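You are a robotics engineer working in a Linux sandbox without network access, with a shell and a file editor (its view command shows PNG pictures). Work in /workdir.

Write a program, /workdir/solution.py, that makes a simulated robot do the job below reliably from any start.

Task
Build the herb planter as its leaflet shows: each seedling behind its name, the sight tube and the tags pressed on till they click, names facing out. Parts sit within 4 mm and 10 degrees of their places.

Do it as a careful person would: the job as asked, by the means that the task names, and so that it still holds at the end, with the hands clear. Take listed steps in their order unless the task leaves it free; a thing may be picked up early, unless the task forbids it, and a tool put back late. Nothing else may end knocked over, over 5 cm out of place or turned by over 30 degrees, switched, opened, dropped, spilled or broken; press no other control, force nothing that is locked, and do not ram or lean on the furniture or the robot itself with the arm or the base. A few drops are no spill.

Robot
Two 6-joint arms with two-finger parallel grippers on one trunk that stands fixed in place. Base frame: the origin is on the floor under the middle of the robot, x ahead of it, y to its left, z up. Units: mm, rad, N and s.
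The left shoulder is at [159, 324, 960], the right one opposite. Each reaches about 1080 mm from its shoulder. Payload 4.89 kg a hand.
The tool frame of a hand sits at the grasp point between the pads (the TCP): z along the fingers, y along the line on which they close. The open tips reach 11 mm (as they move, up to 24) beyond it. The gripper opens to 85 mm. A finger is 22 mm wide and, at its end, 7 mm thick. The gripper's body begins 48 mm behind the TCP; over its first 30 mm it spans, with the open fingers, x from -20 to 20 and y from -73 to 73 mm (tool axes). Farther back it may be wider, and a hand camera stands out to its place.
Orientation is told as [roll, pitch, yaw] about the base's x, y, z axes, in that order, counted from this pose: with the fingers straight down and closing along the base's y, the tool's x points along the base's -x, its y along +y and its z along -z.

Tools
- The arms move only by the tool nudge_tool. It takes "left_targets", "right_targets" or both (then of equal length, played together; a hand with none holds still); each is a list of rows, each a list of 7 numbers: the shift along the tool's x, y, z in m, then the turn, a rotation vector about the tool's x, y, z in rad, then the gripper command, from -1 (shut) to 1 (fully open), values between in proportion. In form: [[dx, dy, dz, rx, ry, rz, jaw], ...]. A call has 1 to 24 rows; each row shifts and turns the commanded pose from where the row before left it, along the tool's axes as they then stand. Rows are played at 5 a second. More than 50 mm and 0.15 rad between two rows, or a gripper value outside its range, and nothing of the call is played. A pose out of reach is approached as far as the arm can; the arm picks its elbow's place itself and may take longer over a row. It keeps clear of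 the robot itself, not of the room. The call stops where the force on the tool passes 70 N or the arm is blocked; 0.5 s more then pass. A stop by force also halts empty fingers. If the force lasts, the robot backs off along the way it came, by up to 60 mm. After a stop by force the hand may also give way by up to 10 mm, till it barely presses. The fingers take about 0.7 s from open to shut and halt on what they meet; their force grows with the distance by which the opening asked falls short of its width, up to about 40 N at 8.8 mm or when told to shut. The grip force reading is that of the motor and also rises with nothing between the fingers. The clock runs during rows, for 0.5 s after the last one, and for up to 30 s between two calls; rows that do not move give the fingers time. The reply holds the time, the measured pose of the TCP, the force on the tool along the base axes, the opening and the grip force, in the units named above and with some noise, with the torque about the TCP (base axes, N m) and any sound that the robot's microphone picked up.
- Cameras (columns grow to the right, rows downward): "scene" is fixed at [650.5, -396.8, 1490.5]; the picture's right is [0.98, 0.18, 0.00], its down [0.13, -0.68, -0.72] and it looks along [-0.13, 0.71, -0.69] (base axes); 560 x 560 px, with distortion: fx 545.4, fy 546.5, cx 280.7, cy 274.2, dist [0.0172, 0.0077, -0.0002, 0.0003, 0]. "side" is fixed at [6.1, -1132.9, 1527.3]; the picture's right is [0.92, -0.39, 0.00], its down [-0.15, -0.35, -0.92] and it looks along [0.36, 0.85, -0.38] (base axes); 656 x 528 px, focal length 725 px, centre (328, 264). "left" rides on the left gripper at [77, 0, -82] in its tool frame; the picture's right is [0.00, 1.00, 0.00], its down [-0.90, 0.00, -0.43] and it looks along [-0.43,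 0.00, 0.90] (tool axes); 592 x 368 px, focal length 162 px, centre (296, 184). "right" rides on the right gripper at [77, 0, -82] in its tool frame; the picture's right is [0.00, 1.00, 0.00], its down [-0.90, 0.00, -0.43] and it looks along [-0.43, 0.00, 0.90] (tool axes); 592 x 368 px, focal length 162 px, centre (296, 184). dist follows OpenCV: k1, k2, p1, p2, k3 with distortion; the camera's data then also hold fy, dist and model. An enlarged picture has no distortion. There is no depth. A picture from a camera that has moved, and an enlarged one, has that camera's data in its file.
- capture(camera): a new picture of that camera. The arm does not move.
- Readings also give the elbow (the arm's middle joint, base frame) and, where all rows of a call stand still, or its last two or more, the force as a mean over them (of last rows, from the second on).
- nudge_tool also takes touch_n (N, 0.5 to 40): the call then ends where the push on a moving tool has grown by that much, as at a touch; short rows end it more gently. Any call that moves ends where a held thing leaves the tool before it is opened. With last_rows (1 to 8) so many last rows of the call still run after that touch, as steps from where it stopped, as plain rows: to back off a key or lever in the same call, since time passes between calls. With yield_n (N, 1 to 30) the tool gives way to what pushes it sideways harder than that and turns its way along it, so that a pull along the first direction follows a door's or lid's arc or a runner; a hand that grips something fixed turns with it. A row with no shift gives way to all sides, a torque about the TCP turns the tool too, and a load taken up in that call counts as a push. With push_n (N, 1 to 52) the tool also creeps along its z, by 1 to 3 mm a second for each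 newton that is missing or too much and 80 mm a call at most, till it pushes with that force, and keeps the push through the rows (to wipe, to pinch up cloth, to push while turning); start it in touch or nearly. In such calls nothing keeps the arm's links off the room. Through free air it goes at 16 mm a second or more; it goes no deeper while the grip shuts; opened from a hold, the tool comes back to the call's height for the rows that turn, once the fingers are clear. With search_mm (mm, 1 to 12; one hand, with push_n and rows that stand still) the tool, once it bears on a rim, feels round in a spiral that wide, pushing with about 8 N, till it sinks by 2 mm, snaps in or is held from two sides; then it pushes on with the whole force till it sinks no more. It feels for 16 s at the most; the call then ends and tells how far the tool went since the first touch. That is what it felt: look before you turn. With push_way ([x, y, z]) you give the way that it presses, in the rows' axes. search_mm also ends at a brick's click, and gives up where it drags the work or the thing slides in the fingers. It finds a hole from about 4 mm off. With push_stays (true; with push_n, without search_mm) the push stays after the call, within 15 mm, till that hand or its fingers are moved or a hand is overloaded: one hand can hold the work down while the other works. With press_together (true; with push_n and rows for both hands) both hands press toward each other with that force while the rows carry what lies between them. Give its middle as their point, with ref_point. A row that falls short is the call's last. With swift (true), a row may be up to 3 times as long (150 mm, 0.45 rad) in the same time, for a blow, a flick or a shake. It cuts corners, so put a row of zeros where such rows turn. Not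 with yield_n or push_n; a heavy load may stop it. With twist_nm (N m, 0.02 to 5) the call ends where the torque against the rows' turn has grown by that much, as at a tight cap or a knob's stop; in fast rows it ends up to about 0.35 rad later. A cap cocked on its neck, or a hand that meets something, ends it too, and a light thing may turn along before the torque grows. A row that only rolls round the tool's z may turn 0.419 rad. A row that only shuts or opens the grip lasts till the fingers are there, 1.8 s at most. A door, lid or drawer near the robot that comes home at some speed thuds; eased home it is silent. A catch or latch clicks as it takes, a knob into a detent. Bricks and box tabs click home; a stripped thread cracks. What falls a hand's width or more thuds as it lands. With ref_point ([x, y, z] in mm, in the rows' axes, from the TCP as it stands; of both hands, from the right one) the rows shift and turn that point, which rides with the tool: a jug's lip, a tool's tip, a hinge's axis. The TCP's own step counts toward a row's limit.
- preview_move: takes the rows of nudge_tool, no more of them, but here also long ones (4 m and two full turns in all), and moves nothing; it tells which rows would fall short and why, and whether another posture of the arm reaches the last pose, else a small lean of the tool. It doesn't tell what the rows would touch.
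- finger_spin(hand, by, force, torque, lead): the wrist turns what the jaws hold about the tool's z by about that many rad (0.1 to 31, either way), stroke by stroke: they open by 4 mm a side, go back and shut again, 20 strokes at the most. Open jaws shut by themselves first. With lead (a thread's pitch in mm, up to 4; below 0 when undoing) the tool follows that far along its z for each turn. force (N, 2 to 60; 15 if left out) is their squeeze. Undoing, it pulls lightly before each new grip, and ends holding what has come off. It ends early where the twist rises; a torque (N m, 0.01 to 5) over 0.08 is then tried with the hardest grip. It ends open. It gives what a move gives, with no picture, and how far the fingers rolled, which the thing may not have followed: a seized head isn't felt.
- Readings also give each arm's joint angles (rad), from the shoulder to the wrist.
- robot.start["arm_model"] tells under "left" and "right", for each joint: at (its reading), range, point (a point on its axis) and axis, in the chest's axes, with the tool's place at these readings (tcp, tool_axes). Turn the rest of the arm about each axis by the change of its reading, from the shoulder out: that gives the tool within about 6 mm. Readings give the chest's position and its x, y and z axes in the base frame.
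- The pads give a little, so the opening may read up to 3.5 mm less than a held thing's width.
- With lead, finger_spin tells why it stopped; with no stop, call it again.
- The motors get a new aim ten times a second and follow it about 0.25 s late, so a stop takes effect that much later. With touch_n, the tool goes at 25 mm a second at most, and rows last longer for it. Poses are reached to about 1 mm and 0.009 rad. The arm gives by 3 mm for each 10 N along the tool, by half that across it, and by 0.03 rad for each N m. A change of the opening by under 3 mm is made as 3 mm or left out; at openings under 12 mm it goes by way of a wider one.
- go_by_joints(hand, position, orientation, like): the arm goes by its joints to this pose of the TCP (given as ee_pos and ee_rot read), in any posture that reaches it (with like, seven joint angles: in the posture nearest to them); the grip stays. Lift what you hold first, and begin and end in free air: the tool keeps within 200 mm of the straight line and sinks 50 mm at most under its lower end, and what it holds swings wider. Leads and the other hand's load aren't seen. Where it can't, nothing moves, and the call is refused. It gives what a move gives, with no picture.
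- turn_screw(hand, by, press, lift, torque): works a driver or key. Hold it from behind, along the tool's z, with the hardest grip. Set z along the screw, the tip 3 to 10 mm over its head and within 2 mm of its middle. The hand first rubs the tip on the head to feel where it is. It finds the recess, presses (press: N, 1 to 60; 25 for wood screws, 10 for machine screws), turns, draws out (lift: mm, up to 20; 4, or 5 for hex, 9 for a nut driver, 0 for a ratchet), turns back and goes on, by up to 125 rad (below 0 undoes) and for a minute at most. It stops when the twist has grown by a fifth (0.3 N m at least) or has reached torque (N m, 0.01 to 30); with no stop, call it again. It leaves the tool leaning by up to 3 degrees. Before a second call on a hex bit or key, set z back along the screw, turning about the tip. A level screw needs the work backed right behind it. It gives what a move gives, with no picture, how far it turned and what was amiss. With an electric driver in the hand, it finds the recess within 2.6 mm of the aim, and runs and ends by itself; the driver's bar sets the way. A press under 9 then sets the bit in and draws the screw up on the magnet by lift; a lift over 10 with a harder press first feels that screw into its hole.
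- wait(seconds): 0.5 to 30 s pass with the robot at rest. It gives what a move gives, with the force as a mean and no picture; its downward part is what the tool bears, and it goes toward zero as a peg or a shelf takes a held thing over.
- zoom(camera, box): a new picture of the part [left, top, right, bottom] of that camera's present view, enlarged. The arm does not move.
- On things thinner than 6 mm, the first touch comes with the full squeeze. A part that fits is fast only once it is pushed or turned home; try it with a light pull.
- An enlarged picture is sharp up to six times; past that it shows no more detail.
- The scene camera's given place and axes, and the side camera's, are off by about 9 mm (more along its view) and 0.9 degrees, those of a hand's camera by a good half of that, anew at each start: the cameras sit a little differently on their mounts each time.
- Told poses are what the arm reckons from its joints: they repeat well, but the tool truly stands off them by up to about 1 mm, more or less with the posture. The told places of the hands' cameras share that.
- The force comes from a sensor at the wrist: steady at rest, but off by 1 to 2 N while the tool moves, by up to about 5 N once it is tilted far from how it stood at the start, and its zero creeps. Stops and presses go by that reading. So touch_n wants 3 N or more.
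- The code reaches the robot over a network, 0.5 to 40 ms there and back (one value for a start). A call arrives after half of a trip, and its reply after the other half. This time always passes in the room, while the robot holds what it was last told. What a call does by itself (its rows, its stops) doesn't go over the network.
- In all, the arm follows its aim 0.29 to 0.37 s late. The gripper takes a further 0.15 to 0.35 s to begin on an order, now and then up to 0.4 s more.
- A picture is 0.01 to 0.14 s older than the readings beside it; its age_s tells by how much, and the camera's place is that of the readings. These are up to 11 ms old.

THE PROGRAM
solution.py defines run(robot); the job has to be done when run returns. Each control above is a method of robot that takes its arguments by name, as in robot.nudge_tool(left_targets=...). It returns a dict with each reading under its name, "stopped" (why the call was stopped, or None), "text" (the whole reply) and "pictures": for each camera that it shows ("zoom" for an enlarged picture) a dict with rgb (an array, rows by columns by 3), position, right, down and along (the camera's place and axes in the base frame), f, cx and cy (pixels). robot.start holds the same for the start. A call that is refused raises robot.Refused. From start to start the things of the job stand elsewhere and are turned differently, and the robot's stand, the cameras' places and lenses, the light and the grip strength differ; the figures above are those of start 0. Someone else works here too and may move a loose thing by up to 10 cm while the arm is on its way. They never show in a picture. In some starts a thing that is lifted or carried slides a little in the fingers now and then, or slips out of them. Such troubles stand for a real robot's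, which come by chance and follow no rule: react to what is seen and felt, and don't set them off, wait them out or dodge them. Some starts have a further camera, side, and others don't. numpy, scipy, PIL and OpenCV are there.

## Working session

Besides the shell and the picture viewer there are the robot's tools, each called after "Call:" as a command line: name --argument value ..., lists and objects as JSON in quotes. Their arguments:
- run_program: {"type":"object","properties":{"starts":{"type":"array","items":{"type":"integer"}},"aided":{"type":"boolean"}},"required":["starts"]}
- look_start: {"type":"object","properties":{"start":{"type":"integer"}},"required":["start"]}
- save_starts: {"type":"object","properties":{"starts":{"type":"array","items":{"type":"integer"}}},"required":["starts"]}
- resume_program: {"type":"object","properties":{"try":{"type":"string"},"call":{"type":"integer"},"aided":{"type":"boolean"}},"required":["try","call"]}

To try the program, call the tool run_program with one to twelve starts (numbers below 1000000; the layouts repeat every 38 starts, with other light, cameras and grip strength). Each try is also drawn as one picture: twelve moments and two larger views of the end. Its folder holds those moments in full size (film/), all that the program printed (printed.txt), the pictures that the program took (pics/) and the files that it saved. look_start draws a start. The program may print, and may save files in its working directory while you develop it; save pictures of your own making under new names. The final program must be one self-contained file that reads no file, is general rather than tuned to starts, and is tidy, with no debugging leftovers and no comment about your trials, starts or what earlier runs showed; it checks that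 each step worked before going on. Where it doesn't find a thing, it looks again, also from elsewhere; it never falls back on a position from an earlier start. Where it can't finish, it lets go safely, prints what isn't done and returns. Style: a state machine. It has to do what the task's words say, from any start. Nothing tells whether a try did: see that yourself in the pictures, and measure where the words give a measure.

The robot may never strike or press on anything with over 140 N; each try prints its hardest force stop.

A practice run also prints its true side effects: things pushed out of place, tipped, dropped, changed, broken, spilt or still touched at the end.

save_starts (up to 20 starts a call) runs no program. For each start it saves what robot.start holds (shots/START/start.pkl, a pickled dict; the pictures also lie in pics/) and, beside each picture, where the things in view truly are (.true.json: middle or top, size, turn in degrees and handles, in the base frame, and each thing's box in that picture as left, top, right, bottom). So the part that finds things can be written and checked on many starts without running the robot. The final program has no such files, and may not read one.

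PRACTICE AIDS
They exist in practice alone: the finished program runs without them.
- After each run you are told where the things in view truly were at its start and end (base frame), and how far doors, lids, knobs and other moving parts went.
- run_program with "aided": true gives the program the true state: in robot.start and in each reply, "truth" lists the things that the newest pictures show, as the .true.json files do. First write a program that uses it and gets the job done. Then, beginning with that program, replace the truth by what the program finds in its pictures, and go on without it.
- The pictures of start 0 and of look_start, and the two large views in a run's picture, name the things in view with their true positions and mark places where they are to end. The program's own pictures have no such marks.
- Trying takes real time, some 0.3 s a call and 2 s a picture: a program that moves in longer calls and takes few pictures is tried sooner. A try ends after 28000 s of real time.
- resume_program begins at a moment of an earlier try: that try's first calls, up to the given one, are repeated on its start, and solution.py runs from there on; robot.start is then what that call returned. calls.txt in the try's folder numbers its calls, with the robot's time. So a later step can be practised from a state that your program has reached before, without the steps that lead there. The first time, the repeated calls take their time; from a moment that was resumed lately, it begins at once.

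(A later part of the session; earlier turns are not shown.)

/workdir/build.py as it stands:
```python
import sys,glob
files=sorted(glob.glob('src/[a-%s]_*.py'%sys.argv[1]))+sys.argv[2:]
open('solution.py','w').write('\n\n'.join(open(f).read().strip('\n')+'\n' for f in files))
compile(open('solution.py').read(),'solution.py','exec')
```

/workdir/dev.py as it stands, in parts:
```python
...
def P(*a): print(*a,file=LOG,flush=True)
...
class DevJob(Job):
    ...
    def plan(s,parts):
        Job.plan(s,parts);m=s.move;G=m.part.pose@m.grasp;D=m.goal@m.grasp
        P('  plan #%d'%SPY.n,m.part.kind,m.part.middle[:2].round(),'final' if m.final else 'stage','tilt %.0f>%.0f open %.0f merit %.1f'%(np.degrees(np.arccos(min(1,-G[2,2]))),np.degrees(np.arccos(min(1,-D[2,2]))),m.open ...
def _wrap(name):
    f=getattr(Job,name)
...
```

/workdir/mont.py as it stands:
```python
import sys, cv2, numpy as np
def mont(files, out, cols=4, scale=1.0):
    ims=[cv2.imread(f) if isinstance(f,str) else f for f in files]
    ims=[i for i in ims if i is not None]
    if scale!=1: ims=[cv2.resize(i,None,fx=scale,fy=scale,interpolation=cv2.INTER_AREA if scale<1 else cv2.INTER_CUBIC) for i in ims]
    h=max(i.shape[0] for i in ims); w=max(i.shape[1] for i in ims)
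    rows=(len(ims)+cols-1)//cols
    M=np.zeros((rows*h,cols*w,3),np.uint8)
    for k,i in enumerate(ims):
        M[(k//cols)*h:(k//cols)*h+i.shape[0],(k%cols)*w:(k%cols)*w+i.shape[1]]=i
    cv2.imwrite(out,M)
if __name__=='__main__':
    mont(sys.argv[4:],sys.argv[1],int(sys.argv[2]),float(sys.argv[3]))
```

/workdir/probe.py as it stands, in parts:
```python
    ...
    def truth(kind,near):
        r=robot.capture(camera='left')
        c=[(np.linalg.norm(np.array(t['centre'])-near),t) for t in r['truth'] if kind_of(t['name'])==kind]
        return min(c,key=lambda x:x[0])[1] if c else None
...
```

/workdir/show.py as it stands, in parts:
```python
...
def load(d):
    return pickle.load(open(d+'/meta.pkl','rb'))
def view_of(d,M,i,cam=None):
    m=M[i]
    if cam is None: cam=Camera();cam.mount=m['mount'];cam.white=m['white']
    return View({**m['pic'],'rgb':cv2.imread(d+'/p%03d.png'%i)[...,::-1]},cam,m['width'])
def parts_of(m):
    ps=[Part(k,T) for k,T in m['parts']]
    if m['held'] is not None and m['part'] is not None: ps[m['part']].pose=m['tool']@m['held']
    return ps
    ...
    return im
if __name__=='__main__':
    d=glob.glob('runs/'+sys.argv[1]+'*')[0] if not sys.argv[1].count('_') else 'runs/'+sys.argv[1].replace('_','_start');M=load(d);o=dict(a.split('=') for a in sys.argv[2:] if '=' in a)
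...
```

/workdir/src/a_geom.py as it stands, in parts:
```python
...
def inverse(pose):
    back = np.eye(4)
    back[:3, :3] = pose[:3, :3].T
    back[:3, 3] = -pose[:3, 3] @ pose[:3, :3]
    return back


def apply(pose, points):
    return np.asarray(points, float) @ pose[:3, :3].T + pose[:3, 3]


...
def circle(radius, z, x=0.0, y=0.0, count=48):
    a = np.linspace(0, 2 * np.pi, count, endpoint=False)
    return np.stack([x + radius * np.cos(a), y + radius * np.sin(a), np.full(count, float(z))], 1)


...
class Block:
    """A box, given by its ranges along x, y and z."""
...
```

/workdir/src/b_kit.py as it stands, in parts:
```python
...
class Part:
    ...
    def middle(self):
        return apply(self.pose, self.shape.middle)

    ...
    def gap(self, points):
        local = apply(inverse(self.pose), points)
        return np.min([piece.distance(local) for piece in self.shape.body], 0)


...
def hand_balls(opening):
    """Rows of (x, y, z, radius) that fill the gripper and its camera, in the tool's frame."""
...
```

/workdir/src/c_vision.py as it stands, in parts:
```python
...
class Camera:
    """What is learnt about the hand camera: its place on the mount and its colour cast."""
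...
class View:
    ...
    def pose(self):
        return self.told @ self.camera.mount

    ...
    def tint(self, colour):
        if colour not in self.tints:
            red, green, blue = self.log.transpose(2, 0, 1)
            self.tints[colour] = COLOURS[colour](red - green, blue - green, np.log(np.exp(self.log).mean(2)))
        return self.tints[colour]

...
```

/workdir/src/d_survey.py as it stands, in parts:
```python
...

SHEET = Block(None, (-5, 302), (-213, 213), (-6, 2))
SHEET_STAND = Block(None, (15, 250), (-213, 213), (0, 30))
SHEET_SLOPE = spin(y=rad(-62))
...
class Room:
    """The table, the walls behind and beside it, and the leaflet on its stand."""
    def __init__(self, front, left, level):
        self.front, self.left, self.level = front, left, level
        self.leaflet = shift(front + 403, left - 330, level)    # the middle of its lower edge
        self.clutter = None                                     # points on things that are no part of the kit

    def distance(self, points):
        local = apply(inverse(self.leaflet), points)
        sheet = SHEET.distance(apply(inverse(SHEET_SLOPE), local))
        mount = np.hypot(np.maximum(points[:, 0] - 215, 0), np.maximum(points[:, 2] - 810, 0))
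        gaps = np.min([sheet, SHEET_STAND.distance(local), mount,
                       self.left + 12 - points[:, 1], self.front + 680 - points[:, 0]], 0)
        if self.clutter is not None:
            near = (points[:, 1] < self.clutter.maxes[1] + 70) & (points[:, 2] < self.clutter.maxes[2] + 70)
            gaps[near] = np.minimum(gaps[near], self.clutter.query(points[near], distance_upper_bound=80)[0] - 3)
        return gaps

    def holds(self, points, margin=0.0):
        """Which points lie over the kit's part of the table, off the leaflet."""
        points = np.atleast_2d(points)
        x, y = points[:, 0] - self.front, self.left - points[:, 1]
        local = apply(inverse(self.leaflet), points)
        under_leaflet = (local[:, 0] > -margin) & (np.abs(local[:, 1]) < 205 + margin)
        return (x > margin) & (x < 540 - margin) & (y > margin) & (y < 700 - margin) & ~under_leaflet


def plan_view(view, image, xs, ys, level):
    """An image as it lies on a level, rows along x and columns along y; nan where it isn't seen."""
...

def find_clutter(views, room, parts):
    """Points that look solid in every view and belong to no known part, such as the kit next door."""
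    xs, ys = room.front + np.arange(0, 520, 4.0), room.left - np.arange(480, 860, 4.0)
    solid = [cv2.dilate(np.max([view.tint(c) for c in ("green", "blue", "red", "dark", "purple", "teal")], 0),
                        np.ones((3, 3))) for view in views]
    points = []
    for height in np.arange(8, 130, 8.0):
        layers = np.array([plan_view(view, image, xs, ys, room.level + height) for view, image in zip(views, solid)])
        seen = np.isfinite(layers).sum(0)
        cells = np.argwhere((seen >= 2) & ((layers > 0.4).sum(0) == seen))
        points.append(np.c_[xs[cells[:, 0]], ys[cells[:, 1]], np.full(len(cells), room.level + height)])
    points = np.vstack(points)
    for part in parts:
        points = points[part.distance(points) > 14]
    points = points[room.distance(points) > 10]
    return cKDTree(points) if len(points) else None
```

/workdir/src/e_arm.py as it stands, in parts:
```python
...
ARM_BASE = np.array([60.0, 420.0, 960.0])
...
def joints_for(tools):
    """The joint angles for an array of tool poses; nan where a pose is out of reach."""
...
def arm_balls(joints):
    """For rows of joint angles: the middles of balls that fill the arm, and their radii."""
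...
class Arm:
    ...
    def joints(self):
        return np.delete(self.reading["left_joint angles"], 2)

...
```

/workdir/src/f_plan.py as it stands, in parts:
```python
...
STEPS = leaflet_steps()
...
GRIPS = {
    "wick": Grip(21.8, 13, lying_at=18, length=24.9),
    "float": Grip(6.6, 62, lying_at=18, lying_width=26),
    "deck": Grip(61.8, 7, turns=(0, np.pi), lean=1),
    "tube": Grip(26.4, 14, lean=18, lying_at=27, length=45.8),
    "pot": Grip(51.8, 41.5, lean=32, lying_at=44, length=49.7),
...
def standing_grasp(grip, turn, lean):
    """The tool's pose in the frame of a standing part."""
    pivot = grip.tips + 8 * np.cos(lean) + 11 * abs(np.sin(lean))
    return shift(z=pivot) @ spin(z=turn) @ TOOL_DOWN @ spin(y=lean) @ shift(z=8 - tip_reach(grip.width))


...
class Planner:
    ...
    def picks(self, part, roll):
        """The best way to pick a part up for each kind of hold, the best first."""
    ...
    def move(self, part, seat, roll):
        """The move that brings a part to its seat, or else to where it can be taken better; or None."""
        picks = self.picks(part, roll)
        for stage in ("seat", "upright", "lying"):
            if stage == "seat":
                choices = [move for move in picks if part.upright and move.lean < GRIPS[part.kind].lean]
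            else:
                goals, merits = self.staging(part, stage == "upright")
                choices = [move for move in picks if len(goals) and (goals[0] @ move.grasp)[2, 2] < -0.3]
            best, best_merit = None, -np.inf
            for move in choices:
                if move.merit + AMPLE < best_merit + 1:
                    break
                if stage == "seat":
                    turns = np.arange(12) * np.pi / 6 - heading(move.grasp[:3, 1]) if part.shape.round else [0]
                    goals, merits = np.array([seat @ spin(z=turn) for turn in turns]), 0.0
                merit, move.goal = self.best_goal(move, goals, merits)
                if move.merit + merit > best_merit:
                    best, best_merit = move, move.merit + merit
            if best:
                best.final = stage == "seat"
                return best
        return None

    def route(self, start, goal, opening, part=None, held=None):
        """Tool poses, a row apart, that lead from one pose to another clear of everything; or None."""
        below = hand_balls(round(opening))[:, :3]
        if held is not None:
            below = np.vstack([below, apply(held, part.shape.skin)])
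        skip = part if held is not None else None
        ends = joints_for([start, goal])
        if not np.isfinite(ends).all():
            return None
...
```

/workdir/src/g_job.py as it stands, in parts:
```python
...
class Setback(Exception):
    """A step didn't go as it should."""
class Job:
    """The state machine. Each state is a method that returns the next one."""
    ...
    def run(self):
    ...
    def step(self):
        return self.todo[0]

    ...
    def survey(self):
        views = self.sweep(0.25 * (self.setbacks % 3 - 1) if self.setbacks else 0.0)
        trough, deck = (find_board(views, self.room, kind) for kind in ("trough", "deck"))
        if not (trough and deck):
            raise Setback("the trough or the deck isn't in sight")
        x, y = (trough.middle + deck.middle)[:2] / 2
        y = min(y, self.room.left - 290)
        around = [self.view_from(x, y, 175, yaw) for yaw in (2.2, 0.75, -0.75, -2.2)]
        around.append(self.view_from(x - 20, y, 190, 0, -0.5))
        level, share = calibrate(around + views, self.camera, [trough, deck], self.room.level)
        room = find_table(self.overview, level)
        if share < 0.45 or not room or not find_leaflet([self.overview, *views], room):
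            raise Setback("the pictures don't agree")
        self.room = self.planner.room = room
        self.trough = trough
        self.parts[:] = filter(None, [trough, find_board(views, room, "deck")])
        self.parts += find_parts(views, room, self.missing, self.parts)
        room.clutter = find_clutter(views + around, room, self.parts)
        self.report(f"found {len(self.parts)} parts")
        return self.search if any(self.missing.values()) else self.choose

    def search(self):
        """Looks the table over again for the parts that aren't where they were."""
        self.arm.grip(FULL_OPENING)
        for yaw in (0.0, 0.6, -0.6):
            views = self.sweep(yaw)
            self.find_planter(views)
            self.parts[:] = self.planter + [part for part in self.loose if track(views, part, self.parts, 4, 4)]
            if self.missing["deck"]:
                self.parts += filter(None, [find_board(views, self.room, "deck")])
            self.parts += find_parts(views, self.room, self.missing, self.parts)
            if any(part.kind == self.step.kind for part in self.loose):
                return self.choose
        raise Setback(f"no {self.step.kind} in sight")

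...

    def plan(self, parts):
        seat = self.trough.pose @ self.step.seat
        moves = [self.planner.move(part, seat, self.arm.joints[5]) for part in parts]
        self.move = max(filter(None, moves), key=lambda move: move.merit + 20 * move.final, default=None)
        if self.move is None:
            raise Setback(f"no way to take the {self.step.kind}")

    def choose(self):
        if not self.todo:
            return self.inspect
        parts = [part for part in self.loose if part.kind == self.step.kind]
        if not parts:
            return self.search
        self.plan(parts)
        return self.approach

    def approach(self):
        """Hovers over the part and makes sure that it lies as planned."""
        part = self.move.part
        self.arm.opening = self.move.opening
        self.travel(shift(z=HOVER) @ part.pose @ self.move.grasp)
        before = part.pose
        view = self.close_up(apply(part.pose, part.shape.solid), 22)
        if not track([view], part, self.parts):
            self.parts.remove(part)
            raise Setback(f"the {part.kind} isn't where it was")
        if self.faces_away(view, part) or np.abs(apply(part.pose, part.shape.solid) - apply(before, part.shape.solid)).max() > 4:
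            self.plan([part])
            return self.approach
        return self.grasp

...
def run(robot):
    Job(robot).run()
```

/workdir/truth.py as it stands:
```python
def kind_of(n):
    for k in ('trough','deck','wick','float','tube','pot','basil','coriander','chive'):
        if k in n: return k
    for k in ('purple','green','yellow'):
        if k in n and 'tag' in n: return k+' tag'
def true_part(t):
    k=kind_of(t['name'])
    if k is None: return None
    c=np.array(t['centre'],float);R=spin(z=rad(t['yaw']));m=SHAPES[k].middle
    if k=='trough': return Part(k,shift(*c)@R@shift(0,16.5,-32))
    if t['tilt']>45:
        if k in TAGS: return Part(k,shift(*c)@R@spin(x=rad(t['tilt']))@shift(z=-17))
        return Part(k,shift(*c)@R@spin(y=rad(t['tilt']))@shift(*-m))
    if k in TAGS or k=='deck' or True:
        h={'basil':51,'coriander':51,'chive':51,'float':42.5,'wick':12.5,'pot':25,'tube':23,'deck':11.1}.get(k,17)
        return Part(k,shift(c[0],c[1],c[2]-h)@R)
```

```bash
cd /workdir && for s in 7 2; do echo == $s; cat runs/012_start$s/log.txt | cut -c1-190; done; ls runs/012_start7 | grep -v '^p[0-9]' 
```

```text
== 7
** 86 s found 16 parts
  room 395.0 634.0 740.0 [795. 286.] mount [1.  3.4 3.4] [-0.38 -0.39  0.07] missing []
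  plan #68 wick [763. 289.] final tilt 0>0 open 44 merit 8.0
     p12 track wick 0.97 moved [ 0.1 -0.   0. ] err [ 0.3 -0.1 -0.5]
     p13 track wick 0.94 moved [-0.2  0.1  0. ] err [ 0.1  0.  -0.5]
     p14 in_hand 0.89 d [ 0.  -0.1 -0.5] [-0.  -0.1  0. ] y-0.1 w19.9 err [ 1.2  0.  -0.9]
     p15 in_hand 0.85 d [ 0.   0.  -0.1] [-0.  -0.1  0. ] y-0.0 w19.9 err [ 0.1 -0.3 -0.1]
     p16 track trough 0.87 moved [-0.1  0.3  0. ] err [ 0.7 -0.5 -0. ] a0.0
     #97 {'touch_n': 4} TOUCH [] off [ 0.6  0.1 -0.5] F [-0.6, -0.3, 1.2] w 19.9
     p17 track wick 0.92 moved [ 0.  -0.4 -0.1] err [ 0.  -0.3  0.2]
** 157 s the wick is in place
  plan #101 wick [467. 402.] final tilt 0>0 open 44 merit 7.8
     p18 track wick 0.82 moved [-0.2  0.1  0. ] err [ 0.2 -0.7 -0.5]
     p19 track wick 0.90 moved [-0.1  0.1  0. ] err [ 0.1 -0.6 -0.5]
     p20 in_hand 0.78 d [-0.   0.1 -0.8] [ 0.  -0.1  0. ] y0.1 w19.9 err [ 0.4  0.2 -0.8]
     p21 in_hand 0.96 d [-0. -0.  0.] [ 0. -0.  0.] y0.0 w19.9 err [ 0.9 -0.3 -0.1]
     p22 track trough 0.85 moved [ 0.4 -0.3 -0. ] err [ 1.2 -0.8 -0. ] a0.4
     #130 {'touch_n': 4} TOUCH [] off [-0.3 -0.2 -0.8] F [-0.1, -0.1, 0.3] w 19.6
     p23 track wick 0.90 moved [-0.9 -0.3 -0.2] err [-0.1 -0.6  0.1]
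** 199 s the wick is in place
  plan #134 wick [485. 356.] final tilt 0>0 open 44 merit 7.9
     p24 track wick 0.88 moved [-0.1  0.4  0. ] err [-0.1  0.2 -0.5]
     p25 track wick 0.93 moved [-0.1 -0.   0. ] err [-0.2  0.2 -0.5]
     p26 in_hand 0.82 d [-0.1 -0.  -0.7] [ 0.  -0.1 -0. ] y-0.0 w19.6 err [-0.1 -0.2 -0.4]
     p27 in_hand 0.92 d [-0.  -0.1  0. ] [ 0. -0. -0.] y-0.1 w19.6 err [ 0.   0.  -0.5]
     p28 track trough 0.83 moved [-0.5  0.1  0. ] err [ 0.6 -0.7 -0. ] a0.1
     #163 {'touch_n': 4} TOUCH [] off [-0.3  0.2 -0.2] F [0.1, 0.1, 1.3] w 19.6
     p29 track wick 0.89 moved [-0.2  0.1 -0.2] err [0.2 0.  0.1]
** 239 s the wick is in place
  plan #167 float [636. 585.] final tilt 23>23 open 29 merit -3.7
     p30 track float 0.86 moved [-0.2  0.1 -0. ] err [ 0.1  0.4 -0.5]
     p31 track float 0.91 moved [ 0.1 -0.   0. ] err [ 0.2  0.4 -0.5]
     p32 in_hand 0.88 d [-0.3 -0.  -0.3] [ 0.  -0.2 -0. ] y-0.0 w6.7 err [ 0.2  0.3 -0.4]
     p33 in_hand 0.83 d [-0.   0.   0.5] [ 0.  -0.3 -0. ] y-0.0 w6.7 err [ 0.6 -0.6 -0.7]
     p34 track trough 0.97 moved [ 0.2 -0.1  0. ] err [ 0.8 -0.8 -0. ] a0.1
     #196 {'touch_n': 4} TOUCH [] off [ 0.6 -0.4 -0.6] F [0.3, 1.2, 0.5] w 6.7
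     p35 track float 0.94 moved [ 0.2 -0.3 -0.2] err [-0.2 -0.4  0.1]
** 282 s the float is in place
  plan #200 deck [569. 295.] final tilt 0>0 open 84 merit 6.7
     p36 track deck 0.80 moved [-0.2  0.3  0. ] err [ 0.1 -0.   0.1] a0.1
     p37 track deck 0.89 moved [0.2 0.1 0. ] err [0.3 0.1 0.1] a0.1
     p38 in_hand 0.85 d [ 0.   0.  -0.7] [0.  0.1 0. ] y0.0 w61.6 err [ 0.5 -0.  -0.1] a0.0
     p39 in_hand 0.90 d [ 0.   0.  -0.2] [ 0.  -0.1  0. ] y0.0 w61.6 err [ 0.1 -0.3 -0.4] a0.0
     p40 track trough 1.00 moved [0.1 0.1 0. ] err [ 0.9 -0.7 -0. ] a0.1
     #229 {'touch_n': 4} TOUCH [] off [-1.  -0.2  0.8] F [-0.6, -0.3, 1.8] w 61.6
     p41 track deck 0.94 moved [-0.6 -0.4 -0.1] err [-0.2  0.5 -0. ] a0.1
** 327 s the deck is in place
  plan #233 tube [526. 499.] final tilt 8>8 open 48 merit 6.5
     p42 track tube 0.77 moved [-0.1  0.3 -0. ] err [ 0.3  0.1 -0. ]
     p43 track tube 0.81 moved [-0. -0. -0.] err [ 0.2  0.1 -0. ]
     p44 in_hand 0.88 d [-0.1 -0.1 -0.7] [ 0.  -0.3 -0. ] y-0.1 w24.1 err [ 0.4 -0.2  0. ]
     p45 in_hand 0.94 d [-0. -0.  0.] [ 0.  -0.1 -0. ] y-0.1 w24.1 err [-0.2  0.1  0.5]
     p46 track deck 0.92 moved [-0.4 -0.7  0. ] err [-0.   0.2  0.1] a0.2
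     #263 {'touch_n': 4} TOUCH [] off [0.3 0.2 9.2] F [-0.4, 0.1, -0.4] w 24.1
     #264 {'push_n': 30, 'search_mm': 3} it sank and bears again, or is held from two sides ['the left tool went since the first touch: [-1.2, -2.5, -1.2]', 'heard: snap'] off [ 0.  -1.6  1.
     p47 track tube 0.89 moved [-0.3 -1.6  0.6] err [-0.2 -0.3 -0.1]
** 383 s the tube is in place
  plan #268 pot [459. 487.] final tilt 0>0 open 74 merit 7.9
     p48 track pot 0.99 moved [ 0.1 -0.1  0. ] err [ 0.4 -0.2 -0. ]
     p49 track pot 0.98 moved [ 0.2 -0.4  0. ] err [ 0.6 -0.6 -0. ]
     p50 in_hand 0.97 d [ 0.   0.  -0.8] [-0.  -0.1  0. ] y0.0 w51.2 err [ 0.9 -0.4 -0.4]
     p51 in_hand 0.91 d [0. 0. 0.] [-0. -0.  0.] y0.0 w51.2 err [ 0.3  0.4 -0.4]
     p52 track deck 0.97 moved [ 0.  -1.6  0. ] err [-0.  -0.4  0.1] a0.3
     #297 {'touch_n': 4} TOUCH [] off [-0.  -0.5  1.9] F [0.0, -0.1, 0.6] w 51.2
     p53 track pot 0.93 moved [ 0.2 -0.6  0.8] err [ 0.4  0.  -0. ]
** 428 s the pot is in place
  plan #301 pot [451. 572.] final tilt 16>16 open 74 merit 5.4
     p54 track pot 0.96 moved [ 0.4 -0.1  0. ] err [ 0.8  0.4 -0. ]
     p55 track pot 0.93 moved [0.2 0.5 0. ] err [ 1.1  0.9 -0. ]
     p56 in_hand 0.92 d [-0.3  0.1 -0.5] [ 0.  -0.4  0. ] y0.1 w51.2 err [ 1.5  0.9 -0.3]
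     p57 in_hand 0.85 d [-0. -0. -0.] [-0.  -0.1  0. ] y0.1 w51.2 err [1.2 0.2 0. ]
     p58 track deck 0.93 moved [0.2 0.4 0. ] err [0.2 0.  0.1] a0.3
     #330 {'touch_n': 4} TOUCH [] off [ 0.4 -0.1  1.4] F [0.5, 1.0, 0.3] w 51.2
     p59 track pot 0.93 moved [-0.2 -0.8  1.1] err [0.1 0.2 0.3]
** 474 s the pot is in place
  plan #334 pot [615. 516.] final tilt 16>16 open 74 merit 5.4
     p60 track pot 0.97 moved [0.2 0.4 0. ] err [ 0.3 -0.  -0. ]
     p61 track pot 0.92 moved [ 0.1 -0.1  0. ] err [ 0.4 -0.2 -0. ]
     p62 in_hand 0.90 d [-0.4 -0.  -0.7] [ 0.  -0.3 -0. ] y-0.0 w51.2 err [ 0.9  1.  -0.2]
     p63 in_hand 0.88 d [-0.  -0.  -0.1] [-0.  -0.1  0. ] y-0.1 w51.2 err [ 1.6 -0.9 -0.1]
     p64 track deck 0.96 moved [-0.3 -0.8  0. ] err [-0.1 -0.8  0.1] a0.3
     #363 {'touch_n': 4} TOUCH [] off [ 0.8 -0.7  1.7] F [-0.2, 0.3, 0.7] w 51.2
     p65 track pot 0.91 moved [ 0.6 -0.6  1.2] err [ 0.6 -0.4  0.4]
** 517 s the pot is in place
** 517 s setback in choose: no way to take the basil
** 562 s setback in choose: no way to take the basil
** 609 s setback in choose: no way to take the basil
** 656 s setback in choose: no way to take the basil
** 703 s setback in choose: no way to take the basil
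** 750 s setback in choose: no way to take the basil
** 797 s setback in choose: no way to take the basil
** 844 s setback in choose: no way to take the basil
** 844 s not done: basil, coriander, chive, purple tag, green tag, yellow tag
== 2
** 86 s found 14 parts
  room 343.0 684.0 740.0 [743. 327.] mount [-0.6 -0.6 -7.8] [ 0.08 -0.52  0.69] missing ['wick', 'pot']
  plan #107 wick [412. 448.] final tilt 0>0 open 44 merit 8.0
     p18 track wick 0.88 moved [-0.4 -0.1  0. ] err [-0.4 -0.  -0.5]
     p19 track wick 0.08 moved [0. 0. 0.] err [34.6 45.  -0.5]
** 174 s setback in grasp: the wick isn't between the fingers
     p25 track wick 0.00 moved [0. 0. 0.] err [34.6 45.  -0.5]
  plan #155 wick [376. 403.] final tilt 0>0 open 44 merit 7.1
     p26 track wick 0.92 moved [-0.2  0.2  0. ] err [-0.8  0.2 -0.5]
     p27 track wick 0.96 moved [-0.2 -0.2  0. ] err [-1.   0.  -0.5]
     p28 in_hand 0.92 d [-0.  -0.1 -1.2] [-0.  0.  0.] y-0.1 w20.3 err [-0.4  0.1  0.5]
     p29 in_hand 0.84 d [-0.   0.1 -0.1] [-0.  -0.1  0. ] y0.1 w20.3 err [-1.1 -0.5 -0. ]
     p30 track trough 0.86 moved [0.2 0.1 0. ] err [0.2 0.1 0. ] a0.1
     #184 {'touch_n': 4} the held thing left the tool [] off [-0.3 -0.4 -0.6] F [-0.4, 0.8, 1.8] w 20.3
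     p31 track wick 0.89 moved [-0.2 -0.4 -0.5] err [-0.7  0.2 -0.2]
** 269 s the wick is in place
  plan #188 wick [598. 562.] final tilt 8>8 open 44 merit 6.6
     p32 track wick 0.95 moved [-0.1  0.1  0. ] err [-0.5  0.1 -0.5]
     p33 track wick 0.90 moved [-0.1 -0.2  0. ] err [-0.6 -0.1 -0.5]
     p34 in_hand 0.78 d [-0.1 -0.  -0.7] [ 0.  -0.1  0. ] y-0.0 w20.0 err [ 0.1  0.2 -0.3]
     p35 in_hand 0.94 d [-0.  -0.   0.1] [ 0.  -0.1 -0. ] y-0.1 w20.0 err [-0.9 -0.4  0. ]
     p36 track trough 0.96 moved [-0.4 -0.1 -0. ] err [-0.1 -0.   0. ] a0.1
     #217 {'touch_n': 4} TOUCH [] off [-0.2 -0.2 -0.5] F [-0.7, 1.1, -0.2] w 20.0
     p37 track wick 0.94 moved [-0.6  0.2  0. ] err [-1.2 -0.3  0.4]
** 309 s the wick is in place
** 309 s setback in choose: no way to take the wick
** 353 s setback in choose: no way to take the wick
** 402 s setback in choose: no way to take the wick
** 451 s setback in choose: no way to take the wick
** 500 s setback in choose: no way to take the wick
** 549 s setback in choose: no way to take the wick
** 598 s setback in choose: no way to take the wick
** 646 s setback in choose: no way to take the wick
** 646 s not done: wick, float, deck, tube, pot, pot, pot, basil, coriander, chive, purple tag, green tag, yellow tag
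calls.txt
film
film.png
log.txt
meta.pkl
pics
printed.txt
solution.py
```

```bash
cd /workdir && cat > t_clut.py <<'E'
exec(open('show.py').read().split("if __name__")[0])
def scene(run,i=None):
    d='runs/'+run.replace('_','_start');M=load(d);m=M[len(M)-1 if i is None else i]
    cam=Camera();cam.mount=m['mount'];cam.white=m['white']
    room=Room(*m['room'][:3]);room.leaflet=m['room'][3]
    return d,M,m,cam,room
def why(pl,tool,part,opening):
    q=joints_for(tool)
    if not np.isfinite(q).all(): return 'IK'
    b=hand_balls(round(opening));pts=apply(tool,b[:,:3]);m,r=arm_balls(q);m=m[0];out={}
    for nm,P,R in(('hand',pts,b[:,3]),('arm',m,r+4)):
        loc=apply(inverse(pl.room.leaflet),P)
        out[nm+'wall']=(pl.room.left+12-P[:,1]-R).min();out[nm+'sheet']=(SHEET.distance(apply(inverse(SHEET_SLOPE),loc))-R).min()
        out[nm+'mount']=(np.hypot(np.maximum(P[:,0]-215,0),np.maximum(P[:,2]-810,0))-R).min();out[nm+'table']=(P[:,2]-740-1.2*R).min()+3
        if pl.room.clutter is not None: out[nm+'clutter']=(pl.room.clutter.query(P)[0]-3-R).min()
        for p in pl.parts:
            if p is not part: out[nm+p.kind]=min(out.get(nm+p.kind,99),(p.gap(P)-R).min())
    out['own']=np.linalg.norm(m[15:,:2]-ARM_BASE[:2],axis=1).min()-215
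    return ' '.join('%s%.0f'%kv for kv in out.items() if kv[1]<2)
if __name__=='__main__':
  ims=[]
  for run,kind in(('012_7','basil'),('012_31','basil'),('012_2','wick'),('012_3','wick')):
    d,M,m,cam,room=scene(run)
    V=[view_of(d,M,i,cam) for i in range(1,12)]
    first=parts_of(M[12]);room.clutter=find_clutter(V,room,first)
    parts=parts_of(m);pl=Planner(room,parts);tr=parts[0].pose
    seated=[parts[i] for i in m['seated'].values()]
    for p in parts:
        if p.kind==kind and p not in seated:
            print(run,kind,p.middle.round(),'front,left',room.front,room.left,'picks',len(pl.picks(p,0)),why(pl,p.pose@standing_grasp(GRIPS[kind],0,0),p,GRIPS[kind].width+7))
            c=room.clutter;room.clutter=None;print('   w/o clutter',len(pl.picks(p,0)),pl.move(p,tr@STEPS[len(seated)].seat,0));room.clutter=c
    xs,ys=room.front+np.arange(-30,600,1.5),room.left-np.arange(-30,900,1.5)
    im=np.nan_to_num(np.nanmedian([plan_view(v,v.rgb,xs,ys,room.level) for v in V[:6]],0)).astype(np.uint8)[...,::-1].copy()
    for q in sorted(room.clutter.data.tolist(),key=lambda q:q[2]):
        cv2.circle(im,(int((ys[0]-q[1])/1.5),int((q[0]-xs[0])/1.5)),1,(0,int((q[2]-740)*2),255),-1)
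    ims.append(im[::-1].copy())
  mont(ims,'v/a.png',2,1)
E
python3 t_clut.py 2>&1 | grep -v Warn
```

```text
  im=np.nan_to_num(np.nanmedian([plan_view(v,v.rgb,xs,ys,room.level) for v in V[:6]],0)).astype(np.uint8)[...,::-1].copy()
012_7 basil [645.  62. 767.] front,left 395.0 634.0 picks 0 handclutter-6
   w/o clutter 15 <__main__.Move object at 0x7f87576cf9d0>
012_31 basil [676. -55. 768.] front,left 443.0 584.0 picks 0 handclutter-14
   w/o clutter 15 <__main__.Move object at 0x7f87576ce5d0>
012_2 wick [352. 186. 752.] front,left 343.0 684.0 picks 0 handclutter-6
   w/o clutter 15 <__main__.Move object at 0x7f8757363bb0>
012_3 wick [434. 107. 752.] front,left 343.0 634.0 picks 0 handclutter-23
   w/o clutter 15 <__main__.Move object at 0x7f87576ce490>
```

View /workdir/v/a.png

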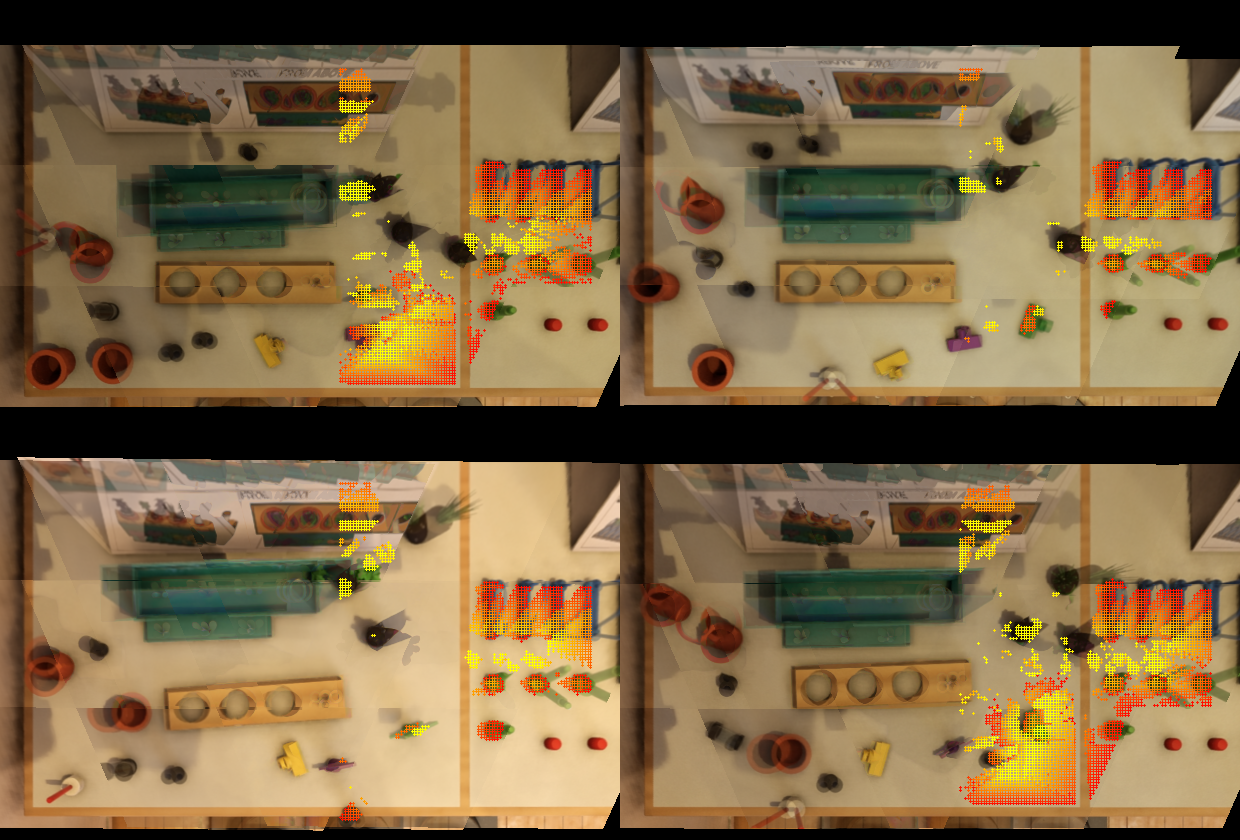

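```bash
cd /workdir && python3 show.py 012_7 3 4 raw cols=2 scale=1.3 && cp v/a.png v/b.png && python3 - <<'E'
import cv2,glob
import numpy as np
a=cv2.imread('shots/7/pics/000_scene.png') if glob.glob('shots/7/pics/000_scene.png') else None
print(glob.glob('shots/7/*'),glob.glob('shots/7/pics/*'))
E
```

```text
['shots/7/start.pkl', 'shots/7/pics'] ['shots/7/pics/000_scene.png', 'shots/7/pics/000_left.json', 'shots/7/pics/000_left.png', 'shots/7/pics/000_side.true.json', 'shots/7/pics/000_scene.json', 'shots/7/pics/000_scene.true.json', 'shots/7/pics/000_right.true.json', 'shots/7/pics/000_right.png', 'shots/7/pics/000_left.true.json', 'shots/7/pics/000_side.json', 'shots/7/pics/000_right.json', 'shots/7/pics/000_side.png']
```

View /workdir/v/b.png

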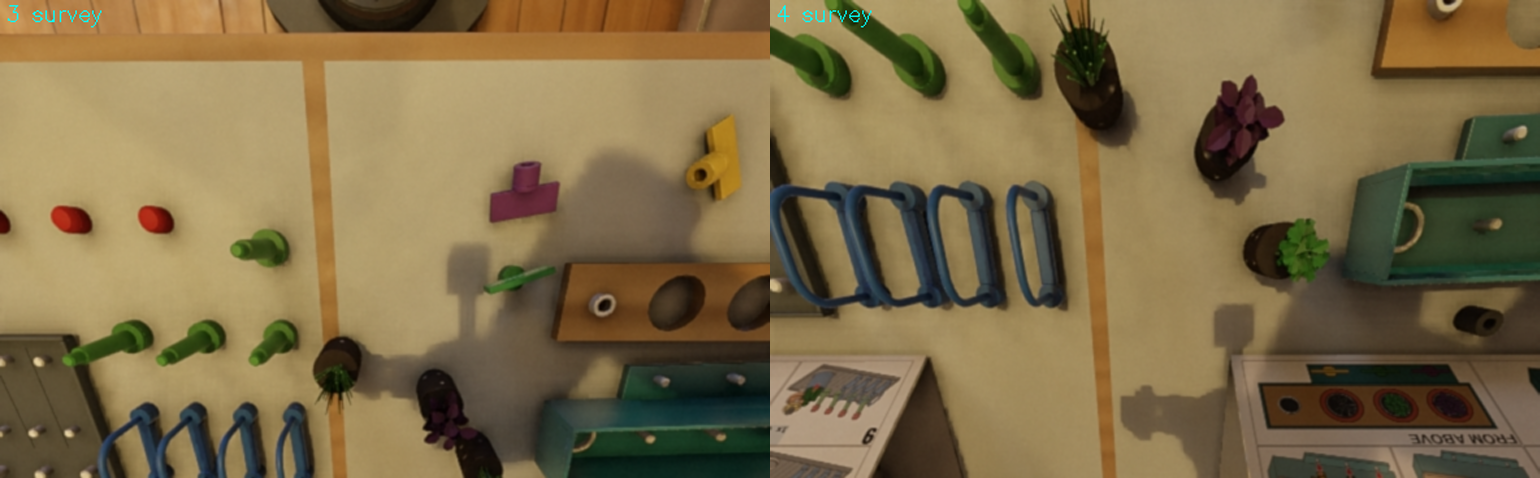

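View /workdir/start0/pics/000_scene.png

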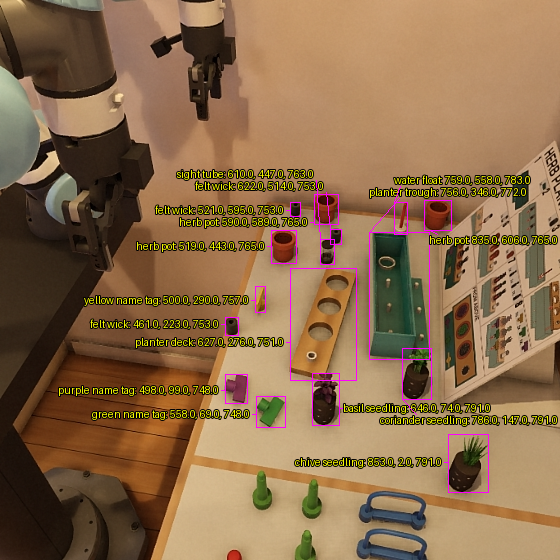

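```bash
cd /workdir && python3 - <<'E'
s=open('src/d_survey.py').read()
i=s.index('def find_clutter')
s=s[:i]+'''def find_clutter(views, room, parts):
    """Points beyond the dividing tape that look solid in every view: the kit next door."""
    xs, ys = room.front + np.arange(0, 440, 4.0), room.left - TAPE - np.arange(8, 170, 4.0)
    heights = np.arange(6, 90, 6.0)
    solid = [cv2.dilate(np.max([view.tint(c) for c in ("green", "blue", "red")], 0), np.ones((3, 3))) for view in views]
    layers = np.array([[plan_view(view, image, xs, ys, room.level + height) for height in heights]
                       for view, image in zip(views, solid)])
    seen = np.isfinite(layers).sum(0)
    labels = ndimage.label((seen >= 2) & ((layers > 0.6).sum(0) == seen), np.ones((3, 3, 3)))[0]
    cells = np.argwhere(np.isin(labels, labels[0][labels[0] > 0]))
    points = np.c_[xs[cells[:, 1]], ys[cells[:, 2]], room.level + heights[cells[:, 0]]]
    for part in parts:
        points = points[part.distance(points) > 12]
    return cKDTree(points) if len(points) else None
'''
s=s.replace('''SHEET = Block(''','''TAPE = 667.0        # from the table's left edge to the tape that bounds the kit's part of it
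SHEET = Block(''',1)
open('src/d_survey.py','w').write(s)
E
sed -i 's/V=\[view_of(d,M,i,cam) for i in range(1,12)\]/V=[view_of(d,M,i,cam) for i in range(1,7)]/' t_clut.py; python3 -W ignore t_clut.py
```

```text
012_7 basil [645.  62. 767.] front,left 395.0 634.0 picks 15 
   w/o clutter 15 <__main__.Move object at 0x7fdb1be1b4d0>
012_31 basil [676. -55. 768.] front,left 443.0 584.0 picks 15 
   w/o clutter 15 <__main__.Move object at 0x7fdb1be1a990>
012_2 wick [352. 186. 752.] front,left 343.0 684.0 picks 15 
   w/o clutter 15 <__main__.Move object at 0x7fdb1be1b750>
012_3 wick [434. 107. 752.] front,left 343.0 634.0 picks 15 
   w/o clutter 15 <__main__.Move object at 0x7fdb1be1a850>
```

View /workdir/v/a.png

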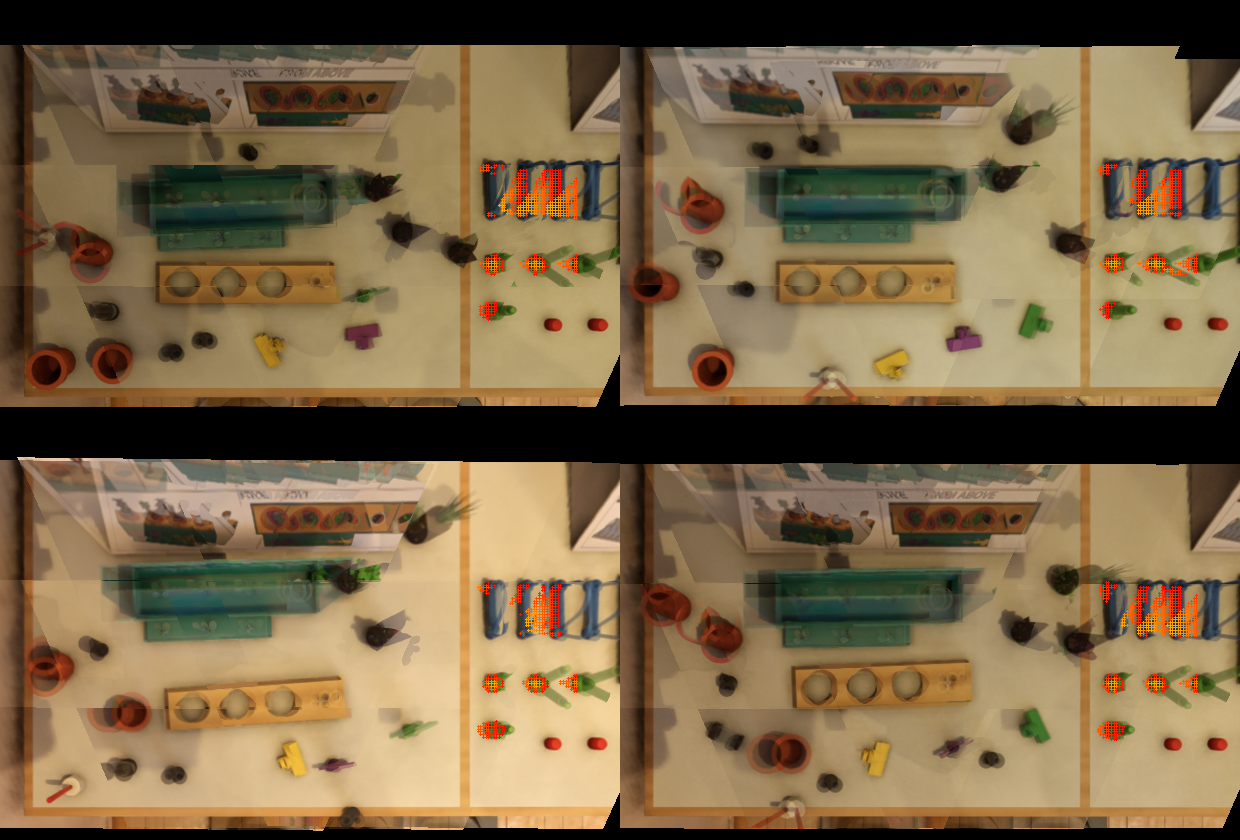

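```bash
cd /workdir && sed -i 's/for c in ("green", "blue", "red")\], 0), np.ones((3, 3))) for view/for c in ("green", "blue", "red")], 0), np.ones((5, 5))) for view/; s/((layers > 0.6).sum(0) == seen)/((layers > 0.3).sum(0) == seen)/' src/d_survey.py && python3 -W ignore t_clut.py && python3 - <<'E'
import cv2
a=cv2.imread('/workdir/v/a.png');h,w=a.shape[:2]
import numpy as np
t=[a[y:y+h//2,x+400:x+620] for y in(0,h//2) for x in(0,w//2)]
cv2.imwrite('/workdir/v/a.png',cv2.resize(np.hstack([q[100:400] for q in t]),None,fx=1.6,fy=1.6))
E
```

```text
012_7 basil [645.  62. 767.] front,left 395.0 634.0 picks 15 
   w/o clutter 15 <__main__.Move object at 0x7f570b8634d0>
012_31 basil [676. -55. 768.] front,left 443.0 584.0 picks 15 
   w/o clutter 15 <__main__.Move object at 0x7f570b862990>
012_2 wick [352. 186. 752.] front,left 343.0 684.0 picks 15 
   w/o clutter 15 <__main__.Move object at 0x7f570b863750>
012_3 wick [434. 107. 752.] front,left 343.0 634.0 picks 15 
   w/o clutter 15 <__main__.Move object at 0x7f570b862850>
```

View /workdir/v/a.png

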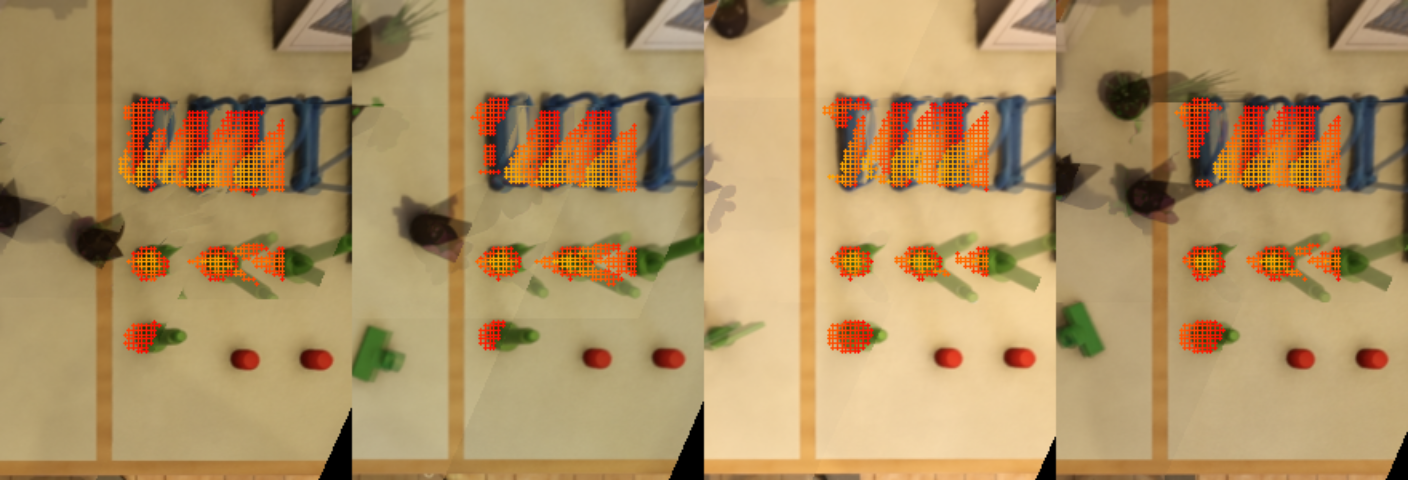

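```bash
cd /workdir && python3 - <<'E'
s=open('src/d_survey.py').read()
s=s[:s.index('def find_clutter')].rstrip()+'\n'
s=s.replace('''TAPE = 667.0        # from the table's left edge to the tape that bounds the kit's part of it
''','''NEXT_DOOR = 692.0   # this far from the table's left edge, beyond a tape, another kit begins
''')
s=s.replace('''        self.clutter = None                                     # points on things that are no part of the kit
''','''        self.headroom = 78.0                                    # the height kept over the other kit
''')
i=s.index('        gaps = np.min([sheet, SHEET_STAND');j=s.index('    def holds')
s=s[:i]+'''        next_door = np.hypot(np.maximum(points[:, 1] - self.left + NEXT_DOOR, 0),
                             np.maximum(points[:, 2] - self.level - self.headroom, 0))
        return np.min([sheet, SHEET_STAND.distance(local), mount, next_door,
                       self.left + 12 - points[:, 1], self.front + 680 - points[:, 0]], 0)

'''+s[j:]
open('src/d_survey.py','w').write(s)
s=open('src/g_job.py').read()
s=s.replace('''        room.clutter = find_clutter(views + around, room, self.parts)
''','')
open('src/g_job.py','w').write(s)
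E
python3 - <<'E'
import glob,json,numpy as np
# where do parts stand over all layouts, relative to the trough
exec(open('/workdir/truth.py').read().split('def true_part')[0])
for n in range(38):
    T={}
    for f in glob.glob('/workdir/shots/%d/pics/*.true.json'%n):
        for t in json.load(open(f)) if isinstance(json.load(open(f)),list) else json.load(open(f))['things']:
            if kind_of(t['name']): T[(t['name'],tuple(np.round(t['centre'])))]=t
    L=list(T.values());tr=[t for t in L if 'trough' in t['name']][0];dk=[t for t in L if 'deck' in t['name']][0]
    c=np.array([t['centre'] for t in L])
    print(n,len(L),'tr',np.round(tr['centre'][:2]),round(tr['yaw']),'dk',round(dk['yaw']),'x',c[:,0].min(),c[:,0].max(),'y',c[:,1].min(),c[:,1].max(),'lying',','.join(kind_of(t['name'])[:3] for t in L if t['tilt']>45))
E
```

```text
0 16 tr [756. 346.] 93 dk -98 x 461.0 853.0 y 2.0 606.0 lying pur,gre
1 16 tr [681. 295.] -90 dk -88 x 451.0 808.0 y -23.0 614.0 lying pur,yel,tub
2 16 tr [665. 374.] -88 dk -86 x 352.0 876.0 y 90.0 626.0 lying yel
3 16 tr [655. 296.] -89 dk -88 x 365.0 696.0 y -17.0 578.0 lying gre,yel,tub
4 16 tr [619. 378.] -90 dk -90 x 394.0 747.0 y 81.0 648.0 lying pur,yel,tub
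5 16 tr [626. 384.] -88 dk -90 x 394.0 760.0 y 38.0 639.0 lying yel,tub
6 16 tr [757. 317.] -89 dk -85 x 503.0 822.0 y 45.0 653.0 lying tub
7 16 tr [673. 305.] -88 dk -90 x 451.0 763.0 y -23.0 585.0 lying pur,yel
8 16 tr [681. 295.] -90 dk -89 x 458.0 829.0 y -10.0 574.0 lying pur,yel
9 16 tr [641. 365.] -90 dk -86 x 388.0 835.0 y 43.0 648.0 lying tub
10 16 tr [738. 289.] -92 dk -90 x 488.0 861.0 y 0.0 580.0 lying pur,gre,yel,tub
11 16 tr [663. 385.] -95 dk -86 x 396.0 764.0 y 95.0 690.0 lying pur,gre,yel
12 16 tr [640. 335.] -99 dk -90 x 389.0 737.0 y 76.0 634.0 lying pur,tub
13 16 tr [634. 344.] -97 dk -90 x 405.0 759.0 y 48.0 626.0 lying pur,yel,tub
14 16 tr [670. 250.] -90 dk -90 x 440.0 864.0 y -49.0 533.0 lying yel,tub
15 16 tr [579. 394.] -93 dk -94 x 337.0 726.0 y 106.0 696.0 lying gre,yel,tub
16 16 tr [627. 335.] -94 dk -90 x 404.0 739.0 y -16.0 594.0 lying pur,gre,yel,tub
17 16 tr [642. 357.] -82 dk -92 x 390.0 811.0 y 6.0 587.0 lying pur,yel,tub
18 16 tr [765. 358.] -92 dk -93 x 484.0 804.0 y 56.0 657.0 lying pur,gre,yel,tub
19 16 tr [733. 322.] -88 dk -90 x 503.0 921.0 y 43.0 626.0 lying gre,yel
20 16 tr [631. 371.] -95 dk -90 x 380.0 642.0 y 96.0 663.0 lying yel,tub
21 16 tr [581. 395.] -90 dk -92 x 333.0 727.0 y 84.0 695.0 lying pur,tub
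22 16 tr [688. 404.] -97 dk -91 x 430.0 802.0 y 122.0 695.0 lying pur
23 16 tr [731. 345.] -90 dk -84 x 493.0 863.0 y 49.0 661.0 lying gre,tub
24 16 tr [708. 278.] -93 dk -90 x 450.0 775.0 y 28.0 568.0 lying pur
25 16 tr [700. 331.] -94 dk -94 x 470.0 791.0 y 51.0 630.0 lying yel,tub
26 16 tr [717. 386.] -90 dk -86 x 456.0 871.0 y 146.0 669.0 lying pur,yel,tub
27 16 tr [611. 442.] -89 dk -93 x 344.0 673.0 y 131.0 749.0 lying pur,tub
28 16 tr [646. 398.] -96 dk -91 x 393.0 789.0 y 117.0 674.0 lying pur,yel,tub
29 16 tr [651. 325.] -79 dk -90 x 403.0 739.0 y 33.0 634.0 lying pur,yel,tub
30 16 tr [628. 407.] -91 dk -83 x 396.0 713.0 y 84.0 722.0 lying yel,tub
31 16 tr [731. 245.] -90 dk -90 x 478.0 840.0 y -54.0 545.0 lying pur,gre,yel
32 16 tr [742. 414.] -91 dk -86 x 475.0 882.0 y 99.0 675.0 lying yel,tub
33 16 tr [687. 291.] -82 dk -90 x 431.0 891.0 y 18.0 576.0 lying yel,tub
34 16 tr [684. 225.] -93 dk -91 x 441.0 892.0 y -69.0 536.0 lying pur,yel
35 16 tr [645. 398.] -95 dk -91 x 406.0 856.0 y 107.0 692.0 lying pur,tub
36 16 tr [655. 383.] -95 dk -91 x 410.0 726.0 y 91.0 695.0 lying gre,yel,tub
37 16 tr [623. 289.] -89 dk -89 x 366.0 716.0 y 10.0 589.0 lying tub
```

```bash
cd /workdir && python3 - <<'E'
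s=open('src/f_plan.py').read()
s=s.replace('''        """The move that brings a part to its seat, or else to where it can be taken better; or None."""
        picks = self.picks(part, roll)
        for stage in ("seat", "upright", "lying"):
''','''        """The move that brings a part to its seat, if it has one, or else to a free spot; or None."""
        picks = self.picks(part, roll)
        for stage in ("seat", "upright", "lying")[seat is None:]:
''')
s=s.replace('''    def route(self, start''','''    def make_room(self, part, seat, roll, loose):
        """A move that takes away a loose part which is in another's way; or None."""
        for other in sorted(loose, key=lambda other: np.linalg.norm(other.middle - part.middle))[1:4]:
            if Planner(self.room, [p for p in self.parts if p is not other]).move(part, seat, roll):
                move = self.move(other, None, roll)
                if move:
                    return move
        return None

    def route(self, start''')
open('src/f_plan.py','w').write(s)
s=open('src/g_job.py').read()
i=s.index('    def plan(self, parts):');j=s.index('    def approach')
s=s[:i]+'''    def plan(self, parts):
        """The best move for one of some parts; if need be one that makes room, or goes low beside the other kit."""
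        seat, roll = self.trough.pose @ self.step.seat, self.arm.joints[5]
        for self.room.headroom in (78.0, 30.0):
            moves = [self.planner.move(part, seat, roll) for part in parts]
            if not any(moves):
                moves = [self.planner.make_room(part, seat, roll, self.loose) for part in parts]
            if any(moves):
                return max(filter(None, moves), key=lambda move: move.merit + 20 * move.final)
        raise Setback(f"no way to take the {self.step.kind}")

    def choose(self):
        if not self.todo:
            return self.inspect
        parts = [part for part in self.loose if part.kind == self.step.kind]
        if not parts:
            return self.search
        self.move = self.plan(parts)
        return self.approach

'''+s[j:]
s=s.replace('''            self.plan([part])
            return self.approach
''','''            return self.choose
''')
open('src/g_job.py','w').write(s)
s=open('dev.py').read()
s=s.replace("Job.plan(s,parts);m=s.move;","m=Job.plan(s,parts);").replace("m.opening,m.merit))\n","m.opening,m.merit));return m\n")
open('dev.py','w').write(s)
E
python3 build.py g truth.py dev.py
```

```text
(no output)
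```

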